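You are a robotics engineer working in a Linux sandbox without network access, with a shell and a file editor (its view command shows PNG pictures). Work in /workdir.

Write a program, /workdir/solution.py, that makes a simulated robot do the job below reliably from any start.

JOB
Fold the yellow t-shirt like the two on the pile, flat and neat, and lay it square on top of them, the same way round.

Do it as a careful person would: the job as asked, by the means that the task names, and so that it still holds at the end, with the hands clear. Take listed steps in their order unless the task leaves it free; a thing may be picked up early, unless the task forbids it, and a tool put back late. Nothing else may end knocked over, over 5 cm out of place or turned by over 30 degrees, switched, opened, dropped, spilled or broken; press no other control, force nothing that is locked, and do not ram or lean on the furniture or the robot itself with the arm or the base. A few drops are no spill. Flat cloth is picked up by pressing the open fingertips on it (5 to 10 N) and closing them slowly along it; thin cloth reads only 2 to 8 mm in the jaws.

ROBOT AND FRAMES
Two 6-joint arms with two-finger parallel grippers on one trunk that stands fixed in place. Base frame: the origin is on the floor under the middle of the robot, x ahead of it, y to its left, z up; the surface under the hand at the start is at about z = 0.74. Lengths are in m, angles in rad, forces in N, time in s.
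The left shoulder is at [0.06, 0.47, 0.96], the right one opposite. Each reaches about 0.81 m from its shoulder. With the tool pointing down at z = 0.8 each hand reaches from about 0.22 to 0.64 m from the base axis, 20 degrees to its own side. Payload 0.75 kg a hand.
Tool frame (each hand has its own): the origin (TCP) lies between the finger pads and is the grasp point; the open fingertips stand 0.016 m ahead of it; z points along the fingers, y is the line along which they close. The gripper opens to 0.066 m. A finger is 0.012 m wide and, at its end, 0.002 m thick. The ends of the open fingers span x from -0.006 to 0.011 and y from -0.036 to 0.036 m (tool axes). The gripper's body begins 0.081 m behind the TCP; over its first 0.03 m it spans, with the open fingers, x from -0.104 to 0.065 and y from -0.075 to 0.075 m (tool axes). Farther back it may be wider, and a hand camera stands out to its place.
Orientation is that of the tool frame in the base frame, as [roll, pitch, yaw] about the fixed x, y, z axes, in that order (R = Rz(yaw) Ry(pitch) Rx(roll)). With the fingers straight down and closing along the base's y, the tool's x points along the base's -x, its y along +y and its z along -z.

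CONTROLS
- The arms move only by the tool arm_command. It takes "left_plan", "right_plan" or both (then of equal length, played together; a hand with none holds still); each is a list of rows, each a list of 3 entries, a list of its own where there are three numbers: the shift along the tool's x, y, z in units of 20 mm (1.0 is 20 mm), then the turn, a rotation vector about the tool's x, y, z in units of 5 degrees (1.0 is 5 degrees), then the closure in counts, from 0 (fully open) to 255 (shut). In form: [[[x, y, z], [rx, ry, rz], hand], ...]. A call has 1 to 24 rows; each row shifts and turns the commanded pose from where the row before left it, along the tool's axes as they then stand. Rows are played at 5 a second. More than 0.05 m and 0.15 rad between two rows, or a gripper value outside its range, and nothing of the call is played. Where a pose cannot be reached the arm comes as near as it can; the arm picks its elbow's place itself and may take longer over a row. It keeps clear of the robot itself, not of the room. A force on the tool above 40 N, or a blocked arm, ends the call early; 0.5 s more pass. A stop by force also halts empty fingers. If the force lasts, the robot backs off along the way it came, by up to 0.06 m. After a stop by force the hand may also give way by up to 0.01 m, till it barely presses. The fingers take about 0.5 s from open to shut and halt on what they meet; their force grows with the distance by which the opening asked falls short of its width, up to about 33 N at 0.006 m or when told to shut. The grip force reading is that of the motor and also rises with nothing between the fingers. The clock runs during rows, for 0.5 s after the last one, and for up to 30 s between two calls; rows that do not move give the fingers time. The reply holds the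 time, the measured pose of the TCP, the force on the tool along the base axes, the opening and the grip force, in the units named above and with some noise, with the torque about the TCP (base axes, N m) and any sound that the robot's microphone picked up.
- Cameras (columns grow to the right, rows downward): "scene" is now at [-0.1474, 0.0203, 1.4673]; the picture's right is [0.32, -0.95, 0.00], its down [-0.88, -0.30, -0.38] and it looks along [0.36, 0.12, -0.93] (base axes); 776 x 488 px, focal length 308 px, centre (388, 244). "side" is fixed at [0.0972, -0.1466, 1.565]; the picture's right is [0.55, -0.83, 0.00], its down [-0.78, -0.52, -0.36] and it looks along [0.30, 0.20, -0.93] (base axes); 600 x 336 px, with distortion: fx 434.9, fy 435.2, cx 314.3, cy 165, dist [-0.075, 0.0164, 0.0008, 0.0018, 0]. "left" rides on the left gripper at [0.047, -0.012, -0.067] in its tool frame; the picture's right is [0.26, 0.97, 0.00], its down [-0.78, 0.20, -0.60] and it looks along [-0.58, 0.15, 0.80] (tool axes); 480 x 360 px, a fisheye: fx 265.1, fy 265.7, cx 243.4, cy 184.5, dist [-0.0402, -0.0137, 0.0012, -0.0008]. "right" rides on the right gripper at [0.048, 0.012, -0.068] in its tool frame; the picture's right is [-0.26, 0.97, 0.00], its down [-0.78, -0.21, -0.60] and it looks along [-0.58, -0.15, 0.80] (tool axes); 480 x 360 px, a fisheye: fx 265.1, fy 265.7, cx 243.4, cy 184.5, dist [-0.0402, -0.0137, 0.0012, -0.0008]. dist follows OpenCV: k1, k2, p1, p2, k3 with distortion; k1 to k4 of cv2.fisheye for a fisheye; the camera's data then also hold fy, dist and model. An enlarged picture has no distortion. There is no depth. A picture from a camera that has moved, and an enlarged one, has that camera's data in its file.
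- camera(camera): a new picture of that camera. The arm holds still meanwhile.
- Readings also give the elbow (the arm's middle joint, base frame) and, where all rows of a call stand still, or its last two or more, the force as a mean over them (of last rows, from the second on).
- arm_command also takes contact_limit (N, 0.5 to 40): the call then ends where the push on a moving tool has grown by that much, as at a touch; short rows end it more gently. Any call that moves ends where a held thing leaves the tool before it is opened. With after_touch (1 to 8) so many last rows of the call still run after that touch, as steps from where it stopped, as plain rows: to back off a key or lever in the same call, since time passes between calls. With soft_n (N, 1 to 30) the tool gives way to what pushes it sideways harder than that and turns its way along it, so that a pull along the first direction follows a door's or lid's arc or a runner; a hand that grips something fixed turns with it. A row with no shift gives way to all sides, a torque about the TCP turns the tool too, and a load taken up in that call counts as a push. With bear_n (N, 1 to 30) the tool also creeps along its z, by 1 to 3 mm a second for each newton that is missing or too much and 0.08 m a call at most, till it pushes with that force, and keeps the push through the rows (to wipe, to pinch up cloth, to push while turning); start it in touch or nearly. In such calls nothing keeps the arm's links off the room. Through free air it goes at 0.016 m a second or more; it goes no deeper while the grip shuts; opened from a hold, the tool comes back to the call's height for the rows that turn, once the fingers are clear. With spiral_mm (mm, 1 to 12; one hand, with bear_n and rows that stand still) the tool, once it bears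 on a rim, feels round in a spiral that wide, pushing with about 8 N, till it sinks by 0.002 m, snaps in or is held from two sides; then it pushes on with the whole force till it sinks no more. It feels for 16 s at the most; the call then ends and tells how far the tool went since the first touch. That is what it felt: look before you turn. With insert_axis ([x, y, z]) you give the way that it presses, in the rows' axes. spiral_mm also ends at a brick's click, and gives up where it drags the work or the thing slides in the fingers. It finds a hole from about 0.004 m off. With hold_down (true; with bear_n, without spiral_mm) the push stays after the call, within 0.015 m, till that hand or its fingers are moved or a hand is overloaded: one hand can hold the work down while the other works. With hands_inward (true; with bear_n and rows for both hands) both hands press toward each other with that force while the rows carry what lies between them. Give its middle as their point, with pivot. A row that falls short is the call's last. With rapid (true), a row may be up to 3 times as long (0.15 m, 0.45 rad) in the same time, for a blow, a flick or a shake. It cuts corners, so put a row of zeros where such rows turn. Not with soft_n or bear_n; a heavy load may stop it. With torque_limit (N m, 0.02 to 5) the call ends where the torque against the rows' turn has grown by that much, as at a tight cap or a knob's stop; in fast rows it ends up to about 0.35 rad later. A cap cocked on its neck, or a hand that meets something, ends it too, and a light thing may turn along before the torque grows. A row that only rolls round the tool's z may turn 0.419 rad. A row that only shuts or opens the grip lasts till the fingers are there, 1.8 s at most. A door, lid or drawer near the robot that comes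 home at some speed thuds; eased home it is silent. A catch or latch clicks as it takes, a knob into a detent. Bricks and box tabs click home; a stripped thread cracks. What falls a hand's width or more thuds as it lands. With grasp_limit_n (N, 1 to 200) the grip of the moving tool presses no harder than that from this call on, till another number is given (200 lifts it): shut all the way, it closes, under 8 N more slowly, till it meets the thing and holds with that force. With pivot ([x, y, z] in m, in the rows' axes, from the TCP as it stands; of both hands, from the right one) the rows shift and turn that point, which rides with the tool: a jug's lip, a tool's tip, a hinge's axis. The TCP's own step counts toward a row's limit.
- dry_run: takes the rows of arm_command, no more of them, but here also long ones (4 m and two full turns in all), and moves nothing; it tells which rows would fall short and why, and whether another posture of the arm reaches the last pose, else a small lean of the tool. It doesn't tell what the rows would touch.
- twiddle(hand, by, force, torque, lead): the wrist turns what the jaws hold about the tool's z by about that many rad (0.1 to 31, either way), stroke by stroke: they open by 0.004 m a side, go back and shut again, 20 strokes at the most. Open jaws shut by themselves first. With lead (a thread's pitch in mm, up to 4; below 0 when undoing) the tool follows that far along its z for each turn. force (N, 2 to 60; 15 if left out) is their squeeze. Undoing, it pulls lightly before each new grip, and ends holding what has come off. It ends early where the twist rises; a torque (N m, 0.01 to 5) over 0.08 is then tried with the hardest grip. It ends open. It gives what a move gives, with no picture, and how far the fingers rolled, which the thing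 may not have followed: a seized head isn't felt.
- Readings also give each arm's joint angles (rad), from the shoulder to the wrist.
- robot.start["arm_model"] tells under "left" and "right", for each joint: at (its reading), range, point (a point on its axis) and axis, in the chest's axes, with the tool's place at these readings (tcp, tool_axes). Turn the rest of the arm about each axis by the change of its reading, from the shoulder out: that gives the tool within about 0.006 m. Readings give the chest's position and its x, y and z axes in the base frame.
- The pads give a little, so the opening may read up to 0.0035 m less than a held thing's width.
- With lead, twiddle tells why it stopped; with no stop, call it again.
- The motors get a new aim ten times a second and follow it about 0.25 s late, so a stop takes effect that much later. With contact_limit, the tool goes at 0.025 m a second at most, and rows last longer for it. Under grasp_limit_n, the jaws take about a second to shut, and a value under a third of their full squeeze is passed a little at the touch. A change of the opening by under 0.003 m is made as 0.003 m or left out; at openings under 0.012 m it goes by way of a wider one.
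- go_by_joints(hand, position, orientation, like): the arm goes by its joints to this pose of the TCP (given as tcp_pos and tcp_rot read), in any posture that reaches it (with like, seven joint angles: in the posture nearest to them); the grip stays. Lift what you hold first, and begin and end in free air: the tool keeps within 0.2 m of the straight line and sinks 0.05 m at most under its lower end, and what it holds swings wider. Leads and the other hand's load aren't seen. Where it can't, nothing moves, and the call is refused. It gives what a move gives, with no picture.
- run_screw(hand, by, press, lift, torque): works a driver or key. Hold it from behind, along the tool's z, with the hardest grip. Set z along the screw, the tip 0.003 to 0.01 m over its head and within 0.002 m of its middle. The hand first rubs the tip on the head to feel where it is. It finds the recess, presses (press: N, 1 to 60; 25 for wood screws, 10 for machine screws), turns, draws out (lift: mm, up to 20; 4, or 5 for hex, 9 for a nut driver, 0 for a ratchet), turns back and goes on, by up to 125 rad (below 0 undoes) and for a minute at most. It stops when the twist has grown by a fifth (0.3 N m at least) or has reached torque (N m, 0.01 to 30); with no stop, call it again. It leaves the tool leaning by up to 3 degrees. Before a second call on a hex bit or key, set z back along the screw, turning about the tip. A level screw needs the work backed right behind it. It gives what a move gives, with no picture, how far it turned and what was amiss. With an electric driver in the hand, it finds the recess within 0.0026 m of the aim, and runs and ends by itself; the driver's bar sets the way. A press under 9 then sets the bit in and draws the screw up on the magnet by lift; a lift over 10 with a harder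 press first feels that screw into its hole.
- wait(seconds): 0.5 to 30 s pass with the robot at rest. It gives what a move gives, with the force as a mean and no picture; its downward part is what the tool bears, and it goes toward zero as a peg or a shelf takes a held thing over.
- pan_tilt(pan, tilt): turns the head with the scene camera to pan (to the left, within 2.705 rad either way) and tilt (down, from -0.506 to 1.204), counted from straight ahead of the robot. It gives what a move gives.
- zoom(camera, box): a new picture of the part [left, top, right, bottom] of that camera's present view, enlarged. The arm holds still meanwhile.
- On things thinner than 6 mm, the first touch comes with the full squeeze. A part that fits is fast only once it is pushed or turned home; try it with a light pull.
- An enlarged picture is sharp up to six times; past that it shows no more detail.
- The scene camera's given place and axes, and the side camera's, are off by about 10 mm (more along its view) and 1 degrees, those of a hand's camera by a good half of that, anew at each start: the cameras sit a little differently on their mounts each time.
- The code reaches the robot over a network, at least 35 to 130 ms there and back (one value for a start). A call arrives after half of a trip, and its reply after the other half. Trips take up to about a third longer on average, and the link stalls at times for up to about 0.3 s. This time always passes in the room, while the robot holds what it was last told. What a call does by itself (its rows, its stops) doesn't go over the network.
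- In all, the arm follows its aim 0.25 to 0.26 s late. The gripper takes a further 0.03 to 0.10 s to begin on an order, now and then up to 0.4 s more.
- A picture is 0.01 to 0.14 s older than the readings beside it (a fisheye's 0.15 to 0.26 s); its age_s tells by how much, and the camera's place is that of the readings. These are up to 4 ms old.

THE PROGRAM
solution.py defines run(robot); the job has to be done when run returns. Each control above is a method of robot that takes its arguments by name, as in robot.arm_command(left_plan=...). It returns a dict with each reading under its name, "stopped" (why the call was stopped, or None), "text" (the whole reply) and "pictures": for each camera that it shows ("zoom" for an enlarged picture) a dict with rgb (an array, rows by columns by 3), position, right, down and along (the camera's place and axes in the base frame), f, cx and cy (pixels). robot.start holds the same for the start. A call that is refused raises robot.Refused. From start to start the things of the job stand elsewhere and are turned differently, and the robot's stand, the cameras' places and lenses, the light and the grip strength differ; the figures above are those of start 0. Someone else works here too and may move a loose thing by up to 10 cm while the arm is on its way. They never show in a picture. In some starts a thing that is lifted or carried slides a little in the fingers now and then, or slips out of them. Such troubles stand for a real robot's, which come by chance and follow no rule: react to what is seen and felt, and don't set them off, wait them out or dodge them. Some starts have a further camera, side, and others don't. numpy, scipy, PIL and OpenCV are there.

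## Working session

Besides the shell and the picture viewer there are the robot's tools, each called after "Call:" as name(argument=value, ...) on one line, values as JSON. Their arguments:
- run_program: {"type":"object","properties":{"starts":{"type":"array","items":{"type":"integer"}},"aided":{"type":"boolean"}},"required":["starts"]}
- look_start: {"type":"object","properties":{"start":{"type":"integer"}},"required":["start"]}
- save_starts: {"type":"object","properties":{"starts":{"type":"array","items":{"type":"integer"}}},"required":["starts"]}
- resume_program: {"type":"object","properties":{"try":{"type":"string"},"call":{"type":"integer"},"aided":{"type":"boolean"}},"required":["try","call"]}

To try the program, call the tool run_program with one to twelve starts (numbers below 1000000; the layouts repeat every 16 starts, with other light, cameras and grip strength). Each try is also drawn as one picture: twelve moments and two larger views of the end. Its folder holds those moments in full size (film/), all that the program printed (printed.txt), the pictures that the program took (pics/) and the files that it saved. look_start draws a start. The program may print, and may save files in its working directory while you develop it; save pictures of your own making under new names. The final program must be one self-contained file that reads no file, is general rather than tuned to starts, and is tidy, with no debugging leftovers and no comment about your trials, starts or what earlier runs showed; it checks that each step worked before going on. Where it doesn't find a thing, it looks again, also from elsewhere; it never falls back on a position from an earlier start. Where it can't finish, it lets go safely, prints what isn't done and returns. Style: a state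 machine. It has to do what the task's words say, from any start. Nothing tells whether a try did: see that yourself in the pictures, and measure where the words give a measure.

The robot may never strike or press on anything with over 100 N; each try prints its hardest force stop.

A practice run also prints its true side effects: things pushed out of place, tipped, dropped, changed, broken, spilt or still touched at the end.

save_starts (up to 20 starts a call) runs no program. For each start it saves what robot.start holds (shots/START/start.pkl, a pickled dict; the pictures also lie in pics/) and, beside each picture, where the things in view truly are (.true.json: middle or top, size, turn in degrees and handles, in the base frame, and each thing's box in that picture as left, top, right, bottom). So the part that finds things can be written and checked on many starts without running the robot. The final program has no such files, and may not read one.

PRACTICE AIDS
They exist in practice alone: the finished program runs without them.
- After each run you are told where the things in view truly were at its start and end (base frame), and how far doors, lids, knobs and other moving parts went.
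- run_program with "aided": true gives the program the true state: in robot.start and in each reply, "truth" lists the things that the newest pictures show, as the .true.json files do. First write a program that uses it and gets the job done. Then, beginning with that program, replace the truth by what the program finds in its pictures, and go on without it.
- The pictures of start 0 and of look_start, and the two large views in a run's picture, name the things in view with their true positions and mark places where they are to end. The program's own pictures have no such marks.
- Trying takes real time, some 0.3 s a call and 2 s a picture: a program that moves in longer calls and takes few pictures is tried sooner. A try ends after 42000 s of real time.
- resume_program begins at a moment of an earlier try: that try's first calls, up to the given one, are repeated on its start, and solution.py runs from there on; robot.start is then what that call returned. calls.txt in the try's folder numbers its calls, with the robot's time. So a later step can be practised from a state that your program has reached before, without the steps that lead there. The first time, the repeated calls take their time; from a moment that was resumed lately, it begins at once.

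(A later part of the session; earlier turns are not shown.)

View /workdir/tmp/a.jpg

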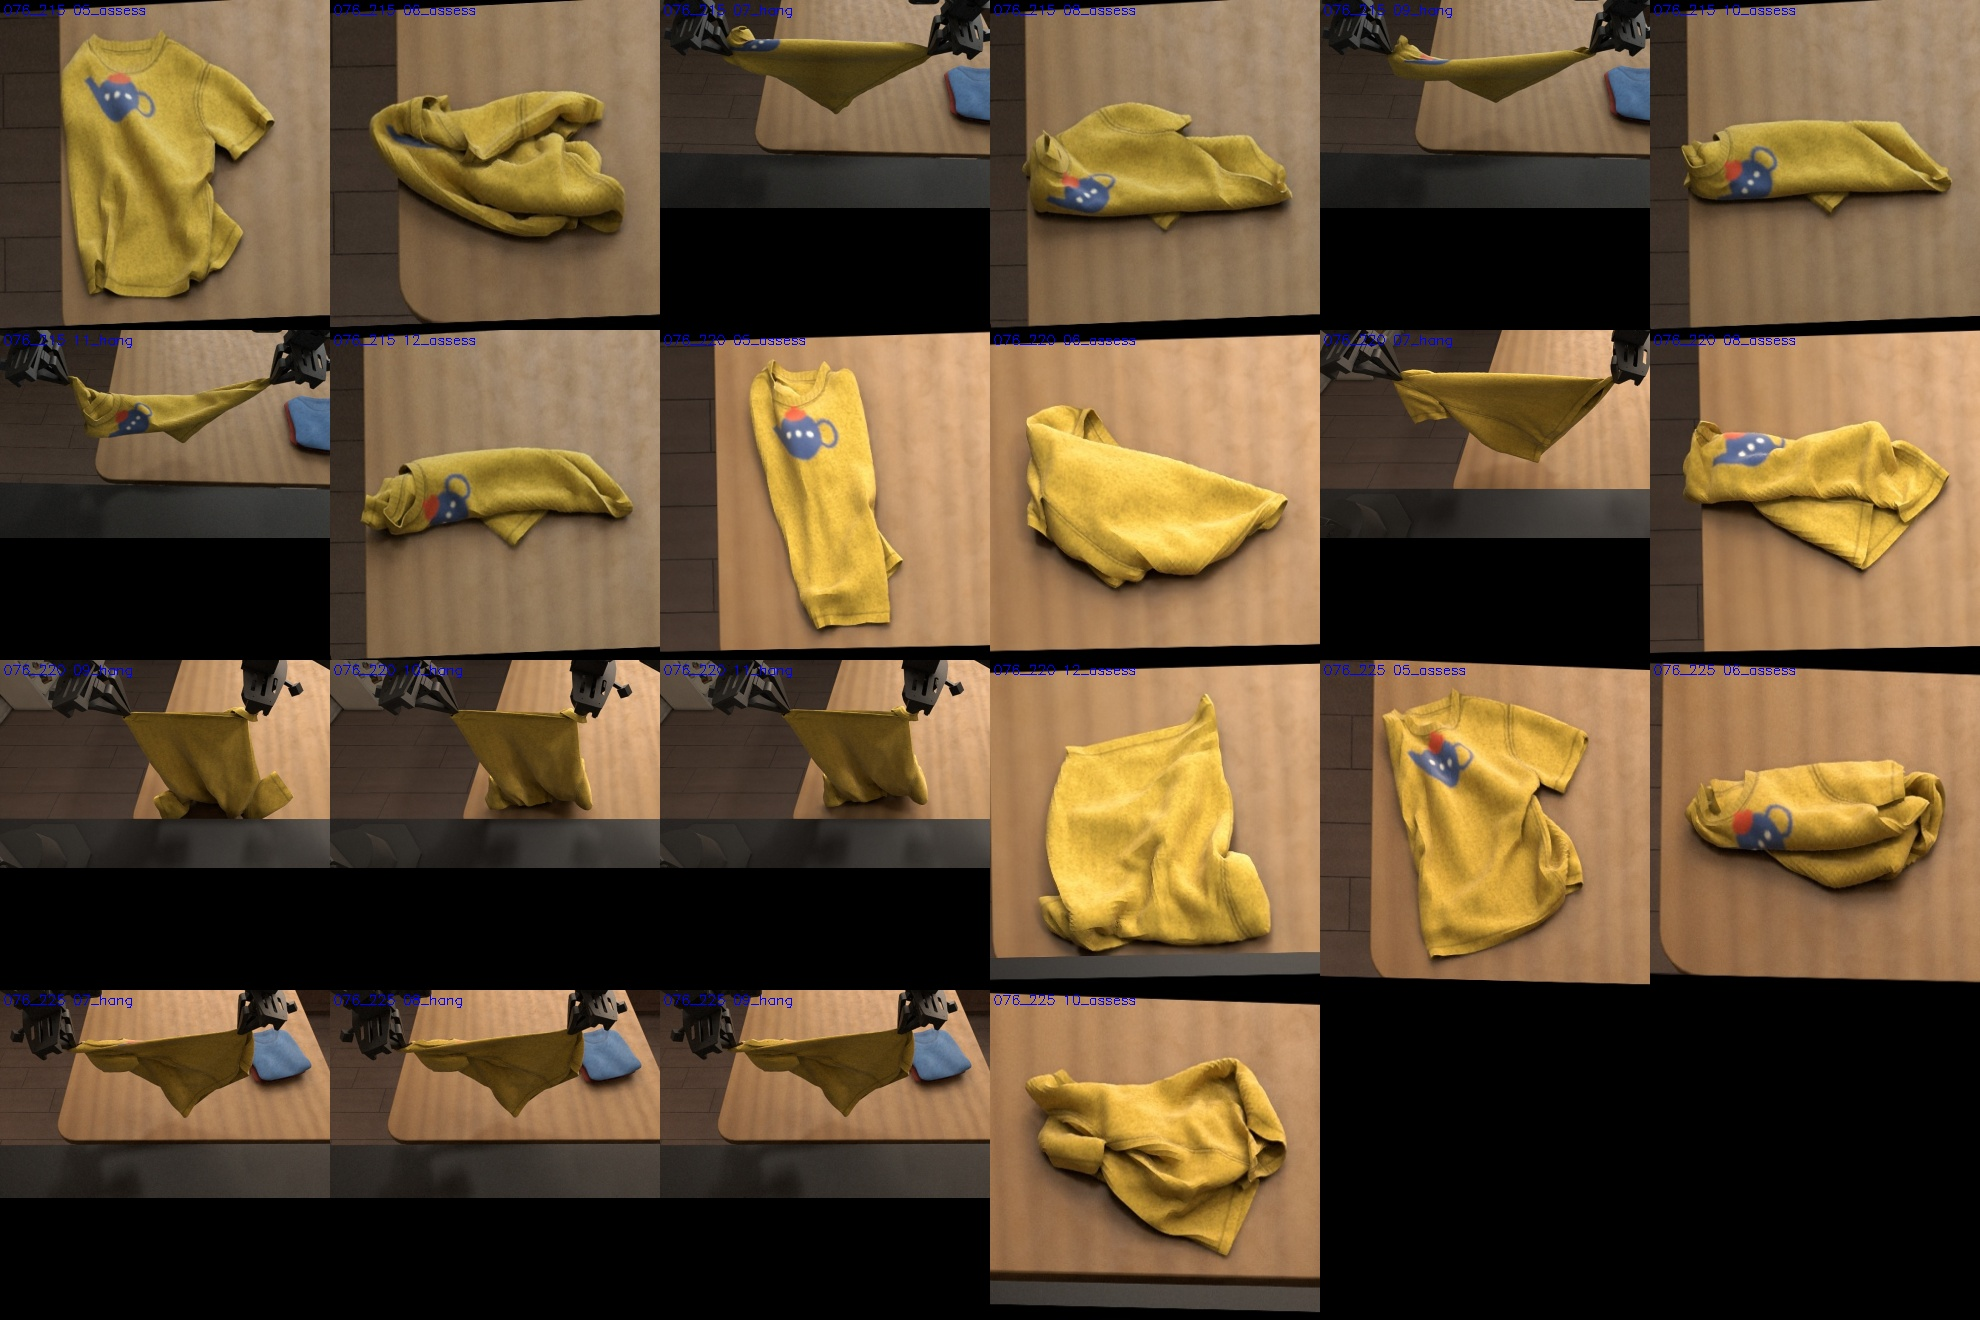

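```bash
cd /workdir; ls; ls dev dev/src; wc -l dev/src/*
```

```text
dev
pics
runs
shots
solution.py
start0
tmp
dev:
__pycache__
both.py
build.py
cmp.py
creases.py
e1.py
e2.py
e3.py
e4.py
e5.py
e6.py
ed.py
ends.py
feet.py
film.py
folds.py
halves.py
hangs.py
hv.py
isl.py
l10.py
last.sh
lay10.py
layouts.py
lib0.py
mock.py
moved.py
moved2.py
nb.py
off.py
opens.py
pick.py
pleats.py
rows.py
seq.sh
shape.py
shape2.py
show.sh
skew.py
sol.py
spans.py
spots.py
src
src_012
src_013
src_019
src_020
src_025
src_026
src_032
src_038
src_039
src_042
src_053
src_060
src_064
src_069
src_074
src_075
src_076
stack.py
stretch.py
tables.py
touch.py
v183.py
vs.py
widths.py
x_cal.py
x_e.py
x_par.py
x_run.py
x_var.py

dev/src:
a_base.py
b_camera.py
c_scene.py
d_shirt.py
e_plan.py
f_machine.py
z_debug.py
  353 dev/src/a_base.py
  107 dev/src/b_camera.py
  122 dev/src/c_scene.py
  191 dev/src/d_shirt.py
  232 dev/src/e_plan.py
  676 dev/src/f_machine.py
   89 dev/src/z_debug.py
 1770 total
```

```bash
cd /workdir/dev; diff -r src_075 src; cat src/a_base.py
```

```text
diff -r src_075/d_shirt.py src/d_shirt.py
10,12c10,12
< CREASE, HALF_LENGTH = 0.078, 0.195              # where the long creases start at the shoulders, and the cross fold
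< HEM_GRIP = 0.12
< PRINT_OFFSET = -0.004                           # the u of the print's middle
---
> CREASE, HALF_LENGTH = 0.078, 0.19               # the u of the long creases, and the v of the cross fold
> CREASE_GRIP, HEM_GRIP = 0.085, 0.12             # the u of grips; a crease forms a little inside its grips
> PRINT_OFFSET = -0.006                           # the u of the print's middle
diff -r src_075/e_plan.py src/e_plan.py
13c13
< STACK = [(-0.115, 0.228), (-0.115, 0.193), (-0.113, 0.168), (-0.088, 0.145), (0.042, 0.05), (0.067, 0.028)]
---
> STACK = [(-0.117, 0.223), (-0.117, 0.188), (-0.115, 0.163), (-0.091, 0.14), (0.035, 0.05), (0.06, 0.028)]
15c15
< RIDGE = 0.072                                   # the v of the ridge that these grips leave
---
> RIDGE = 0.065                                   # the v of the ridge that these grips leave
diff -r src_075/f_machine.py src/f_machine.py
380c380
<             u = side * np.clip(self.shirt.side_edge(frame, side, station, station)[0] - 0.014, 0.055, CREASE)
---
>             u = side * np.clip(self.shirt.side_edge(frame, side, station, station)[0] - 0.014, 0.055, CREASE_GRIP)
"""Spread a crumpled t-shirt, fold it like the shirts on the pile and lay it on top of them.

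The shirt is hung from two far ends till it falls open, and laid face up. Both hands then take it
along one of its two long creases and lay it down in a zigzag, which tucks both sides and sleeves
under. This strip is lifted by its middle, so that it hangs folded in half, and laid on the pile.
A pile that not both hands can reach is slid nearer first, and back at the end. Each step starts
from a new picture, and each result is measured before the next step begins.
"""
import contextlib
import functools
import itertools
from collections import namedtuple

import cv2
import numpy as np
from scipy import ndimage
from scipy.optimize import least_squares
from scipy.spatial import cKDTree
from scipy.spatial.transform import Rotation
from scipy.stats import siegelslopes

HANDS = ("left", "right")
UP = np.array([0.0, 0.0, 1.0])
TABLE_Z = 0.74
PILE_HEIGHT, PACKET_HEIGHT = 0.04, 0.032     # of the two shirts on the pile, and of a freshly folded one

# The robot.
SHOULDER = {"left": np.array([0.06, 0.47, 0.96]), "right": np.array([0.06, -0.47, 0.96])}
UPPER_ARM, FOREARM = 0.3058, 0.300
LOWEST_UPPER_ARM = np.radians(9.7)
FINGERTIP = np.array([0.002, 0.0, 0.016])       # from the TCP, tool axes
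WRIST = np.array([-0.002, 0.0, -0.2157])        # from the fingertip, tool axes
FULL_OPENING = 0.066
ANY_CLOTH, TWO_LAYERS, FOUR_LAYERS = 0.0006, 0.0025, 0.0052  # the least openings at which shut fingers hold so much
DECK_X, DECK_Z = 0.175, 0.84                    # front edge and top of the robot's own deck
STEEPEST_PITCH = 0.8
FARTHEST_ROLLS = (2.0, 2.85)                    # of the forearm and of the hand
FASTEST_BEND = 0.22                             # of an elbow in one row; faster, the shoulder lags and the hand dips
# Outer points of a hand, from the fingertip in tool axes.
HAND_HULL = np.array([[x, y * side, z] for side in (-1, 1) for x, y, z in (
    (0.018, 0.030, -0.040), (-0.018, 0.030, -0.040), (0.030, 0.045, -0.070), (-0.030, 0.045, -0.070),
    (0.035, 0.075, -0.097), (-0.035, 0.075, -0.097), (0.063, 0.020, -0.076), (0.040, 0.075, -0.130),
    (-0.080, 0.025, -0.100), (-0.125, 0.025, -0.105), (-0.125, 0.025, -0.150), (-0.045, 0.040, -0.216),
    (0.045, 0.040, -0.216))])


class StepFailed(Exception):
    """A step did not work; the state machine lets go and looks again."""


class NotFound(StepFailed):
    """Something is not in view; the state machine looks again from another pose of the head."""


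class OutOfReach(StepFailed):
    """The hands cannot both take the shirt; the state machine draws it nearer with one of them."""


class GiveUp(Exception):
    """Trying again would not help; the state machine ends, and this tells what is not done."""


# ---------------------------------------------------------------- geometry

def unit(v):
    v = np.asarray(v, float)
    return v / np.linalg.norm(v)


def heading(angle):
    return np.array([np.cos(angle), np.sin(angle)])


def angle_of(v):
    return np.arctan2(v[1], v[0])


def left_of(v):
    return np.array([-v[1], v[0]])


def wrap(angle, period=2 * np.pi):
    return (angle + period / 2) % period - period / 2


def at(xy, height):
    """The point that lies so high over a place on the table."""
    return np.array([xy[0], xy[1], TABLE_Z + height])


def depth_in(polygon, points):
    """How far points lie inside a convex polygon (below zero: outside)."""
    edges = np.roll(polygon, -1, axis=0) - polygon
    normals = np.stack([-edges[:, 1], edges[:, 0]], 1) / np.linalg.norm(edges, axis=1)[:, None]
    if (polygon.mean(0) - polygon[0]) @ normals[0] < 0:
        normals = -normals
    return (np.asarray(points)[..., :2] @ normals.T - (polygon * normals).sum(1)).min(-1)


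class Frame:
    """Axes on the table: v runs from a garment's collar toward its hem, u across it."""

    def __init__(self, origin, along):
        self.origin = np.asarray(origin, float)
        self.v = unit(along)
        self.u = left_of(self.v)

    def world(self, uv):
        return self.origin + np.asarray(uv, float) @ np.array([self.u, self.v])

    def local(self, xy):
        return (np.asarray(xy)[..., :2] - self.origin) @ np.array([self.u, self.v]).T


# ---------------------------------------------------------------- reach

def tool_rotation(yaw, pitch=0.0):
    """Fingers down, closing across the heading yaw, and pitched to point along that heading."""
    return Rotation.from_euler("ZY", [yaw, np.pi - pitch])


def azimuth(hand, point):
    return angle_of(np.asarray(point)[:2] - SHOULDER[hand][:2])


def nearer_hand(xy):
    return HANDS[int(xy[1] < 0)]


def wrist_range(height):
    """How far from the shoulder's axis the wrist gets at a height over the shoulder."""
    straight = np.sqrt(np.maximum((UPPER_ARM + FOREARM - 0.005) ** 2 - height ** 2, 0))
    drop = np.maximum(UPPER_ARM * np.sin(LOWEST_UPPER_ARM) - height, 0)
    bent = UPPER_ARM * np.cos(LOWEST_UPPER_ARM) + np.sqrt(np.maximum(FOREARM ** 2 - drop ** 2, 0))
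    return np.minimum(straight, bent)


def reach_margin(hand, tip, rot):
    wrist = tip + rot.apply(WRIST) - SHOULDER[hand]
    return wrist_range(wrist[..., 2]) - np.hypot(wrist[..., 0], wrist[..., 1])


def elbow_bend(hand, tip, rot):
    way = np.linalg.norm(tip + rot.apply(WRIST) - SHOULDER[hand])
    return 2 * np.arccos(min(way / (UPPER_ARM + FOREARM), 1.0))


def longest_tilt(height):
    """The tool's tilt that reaches farthest with the hand still clear of the table."""
    return np.interp(height, [0.0, 0.02, 0.06, 0.25], [STEEPEST_PITCH, 0.9, 1.1, 1.5])


def best_margin(hand, xy, height):
    """The reach to spare at places over the table when the tool tilts as far as it may."""
    tilt = longest_tilt(height)
    wrist_height = TABLE_Z + height - WRIST[2] * np.cos(tilt) - SHOULDER[hand][2]
    limit = wrist_range(wrist_height) - WRIST[2] * np.sin(tilt)
    return limit - np.linalg.norm(np.asarray(xy) - SHOULDER[hand][:2], axis=-1)


def within_reach(hand, tip):
    """A point that lies a little beyond a hand's reach, drawn in toward its shoulder."""
    missing = np.clip(0.003 - best_margin(hand, tip[:2], tip[2] - TABLE_Z), 0.0, 0.03)
    return tip - np.r_[missing * heading(azimuth(hand, tip)), 0.0]


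def leaned(hand, tip, rot):
    """The orientation nearest to rot in which the hand reaches tip."""
    if reach_margin(hand, tip, rot) >= 0:
        return rot
    tilt = longest_tilt(tip[2] - TABLE_Z)
    goal = np.r_[heading(azimuth(hand, tip)) * np.sin(tilt), -np.cos(tilt)]
    fingers = rot.apply(UP)
    turn = unit(np.cross(fingers, goal) + 1e-9) * np.arccos(np.clip(fingers @ goal, -1, 1))
    options = Rotation.from_rotvec(np.linspace(0, 1, 41)[:, None] * turn) * rot
    reached = np.flatnonzero(reach_margin(hand, tip, options) >= 0)
    if not len(reached):
        raise StepFailed(f"the {hand} hand cannot reach {np.round(tip, 3)}")
    return options[int(reached[0])]


def swung(hand, tip, rot):
    """The least turn of rot about the vertical with which the hand reaches tip, or comes nearest to it."""
    turn = wrap(azimuth(hand, tip) - angle_of(rot.apply(UP)))
    options = Rotation.from_rotvec(np.linspace(0, turn, 41)[:, None] * UP) * rot
    return options[int(np.minimum(reach_margin(hand, tip, options), 0.002).argmax())]


def forearm_points(hand, tip, rot):
    """Points on the forearm's axis, from the wrist to the elbow, which stands upward."""
    wrist = tip + rot.apply(WRIST)
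    way = wrist - SHOULDER[hand]
    along = (UPPER_ARM ** 2 - FOREARM ** 2 + way @ way) / (2 * np.linalg.norm(way))
    rise = np.sqrt(max(UPPER_ARM ** 2 - along ** 2, 0))
    elbow = SHOULDER[hand] + along * unit(way) + rise * unit(UP - way * way[2] / (way @ way))
    return np.linspace(wrist, elbow, 16)


def untwisted(hand, tip, rot):
    """rot, turned toward straight down as far as the two rolling joints of the wrist need to keep off their ends."""
    fingers = rot.apply(UP)
    turn = unit(np.cross(fingers, -UP) + 1e-9) * np.arccos(np.clip(-fingers[2], -1, 1))
    for share in np.linspace(0, 1, 31):
        option = Rotation.from_rotvec(share * turn) * rot
        wrist, *_, elbow = forearm_points(hand, tip, option)
        along, beside = unit(wrist - elbow), np.r_[left_of(heading(azimuth(hand, wrist))), 0.0]
        bend = np.array([np.cross(beside, along), beside, along]) @ option.as_matrix()
        if abs(angle_of(bend[:, 2])) < FARTHEST_ROLLS[0] and abs(angle_of(-bend[2])) < FARTHEST_ROLLS[1]:
            return option
    return rot


def hand_points(tip, rot):
    return tip + rot.apply(HAND_HULL)


def depth_in_deck(points):
    return np.minimum(DECK_X + 0.018 - points[..., 0], DECK_Z + 0.015 - points[..., 2]).max(-1)


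def feasible(hand, tip, rot):
    """The orientation nearest to rot in which the hand reaches tip and leans clear of the robot's deck."""
    for lean in np.arange(0, 1.1, 0.03):
        option = leaned(hand, tip, untwisted(hand, tip, Rotation.from_rotvec([0, lean, 0]) * rot))
        if depth_in_deck(hand_points(tip, option)) < 0:
            return option
    raise StepFailed(f"the {hand} hand would touch the robot's deck")


def hands_gap(first, second):
    """The free distance between two hands, each given as (tip, rot), along the line between them."""
    a, b = hand_points(*first), hand_points(*second)
    line = unit((b.mean(0) - a.mean(0)) * [1, 1, 0])
    return (b @ line).min() - (a @ line).max()


def forearms_gap(poses):
    """How near a forearm's axis comes to the other hand; poses maps both hands to (tip, rot)."""
    return min(cKDTree(forearm_points(one, *poses[one])).query(hand_points(*poses[other]))[0].min()
               for one, other in (HANDS, HANDS[::-1]))


# ---------------------------------------------------------------- arms

Waypoint = namedtuple("Waypoint", "tip rot opening", defaults=(None, None, None))


class Arms:
    """Moves both hands through fingertip waypoints and keeps track of what they were told."""

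    def __init__(self, robot):
        self.robot = robot
        self.reading = robot.start
        self.offset = {hand: np.zeros(3) for hand in HANDS}
        self.aim = {hand: self.measured(hand) for hand in HANDS}

    def shift_readings(self, offsets):
        """Takes into account that the fingertips truly lie beside where they are read."""
        for hand, offset in offsets.items():
            self.offset[hand] = self.offset[hand] + np.r_[offset, 0.0]
            self.aim[hand] = self.aim[hand]._replace(tip=self.aim[hand].tip + np.r_[offset, 0.0])

    def measured(self, hand):
        rot = Rotation.from_euler("xyz", self.reading[f"{hand}_tcp_rot"])
        tip = np.array(self.reading[f"{hand}_tcp_pos"]) + rot.apply(FINGERTIP) + self.offset[hand]
        return Waypoint(tip, rot, self.reading[f"{hand}_opening"])

    def lag(self, hand):
        return self.measured(hand).tip - self.aim[hand].tip

    def height(self, hand):
        return self.measured(hand).tip[2] - TABLE_Z

    def holds(self, hand, least=ANY_CLOTH):
        return self.aim[hand].opening < 0.001 and self.measured(hand).opening > least

    def bearing(self, hand):
        """The force with which a sinking hand bears on what is under it, beyond the friction in its joints."""
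        return self.reading[f"{hand}_ft_force"][2] - 4.0

    def span(self):
        return np.linalg.norm(self.measured("left").tip - self.measured("right").tip)

    def is_twisted(self, hand):
        """Whether the forearm has rolled far round, as it does where the wrist passes through straight."""
        return abs(self.reading[f"{hand}_joint angles"][4]) > 1.3

    def go_by_joints(self, hand, goal):
        """Takes an empty hand to a waypoint in the arm's usual posture, whatever a stop has made of its aim."""
        self.reading = self.robot.go_by_joints(
            hand=hand, position=(goal.tip - self.offset[hand] - goal.rot.apply(FINGERTIP)).tolist(),
            orientation=goal.rot.as_euler("xyz").tolist(), like=self.robot.start[f"{hand}_joint angles"])
        self.aim[hand] = goal._replace(opening=self.aim[hand].opening)
        log("   by joints", hand, self.lag(hand), self.reading["stopped"], self.reading[f"{hand}_joint angles"])  #D

    def move(self, routes, speed=0.24):
        """Routes maps hands to equally many waypoints; what a waypoint leaves out is kept."""
        last = {hand: self.aim[hand] for hand in routes}
        steps = []
        for targets in zip(*routes.values()):
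            goal = {hand: Waypoint(*(old if new is None else new for old, new in zip(last[hand], target)))
                    for hand, target in zip(routes, targets)}
            steps += self._between(last, goal, speed * 0.2)
            last = goal
        last = {hand: self.aim[hand] for hand in routes}
        rows = []
        for step in steps:
            goal = {}
            for hand, (tip, rot, opening) in step.items():
                tip = within_reach(hand, tip - self.offset[hand])
                goal[hand] = Waypoint(tip + self.offset[hand], feasible(hand, tip, rot), opening)
            bending = max(abs(elbow_bend(hand, *goal[hand][:2]) - elbow_bend(hand, *last[hand][:2])) for hand in goal)
            rows += self._between(last, goal, 0.0485, bending / FASTEST_BEND)
            last = goal
        for first in range(0, len(rows), 24):
            self._play(rows[first:first + 24])

    @staticmethod
    def _between(start, goal, longest, fewest=1):
        turns = {hand: (start[hand].rot.inv() * goal[hand].rot).as_rotvec() for hand in goal}
        count = max(fewest, 1)
        for hand, turn in turns.items():
            way = np.linalg.norm(goal[hand].tip - start[hand].tip)
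            angle = np.linalg.norm(turn)
            count = max(count, (way + 0.016 * angle) / 0.0495, way / longest - 1e-6, angle / 0.147)
        count = int(np.ceil(count))
        return [{hand: Waypoint(start[hand].tip + (goal[hand].tip - start[hand].tip) * share,
                                start[hand].rot * Rotation.from_rotvec(turn * share), goal[hand].opening)
                 for hand, turn in turns.items()} for share in np.arange(1, count + 1) / count]

    def _play(self, rows):
        plans = {}
        for hand in rows[0]:
            plan, old = [], self.aim[hand]
            for new in (row[hand] for row in rows):
                shift = new.tip - new.rot.apply(FINGERTIP) - old.tip + old.rot.apply(FINGERTIP)
                closure = np.clip(255 * (1 - new.opening / FULL_OPENING), 0, 255)
                plan.append([(old.rot.inv().apply(shift) / 0.02).tolist(),
                             ((old.rot.inv() * new.rot).as_rotvec() / np.radians(5)).tolist(), int(closure)])
                old = new
            plans[f"{hand}_plan"] = plan
        self.reading = self.robot.arm_command(**plans)
        self.aim.update(rows[-1])
        log_move(self, rows)  #D
        missing = max(np.linalg.norm(self.lag(hand)) for hand in rows[0])
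        if self.reading["stopped"] or "short by" in self.reading["text"] or missing > 0.05:
            log("   TEXT", [l for l in self.reading["text"].splitlines() if not l.startswith(("left", "right_", "right j", "chest", "head")) or "reach" in l])  #D
            for hand in rows[0]:
                reached = self.measured(hand)
                opening = reached.opening if reached.opening > 0.009 else self.aim[hand].opening
                self.aim[hand] = reached._replace(opening=opening)
            if self.reading["stopped"] or missing > 0.025:
                raise StepFailed(self.reading["stopped"] or "a hand fell short of its way")
```

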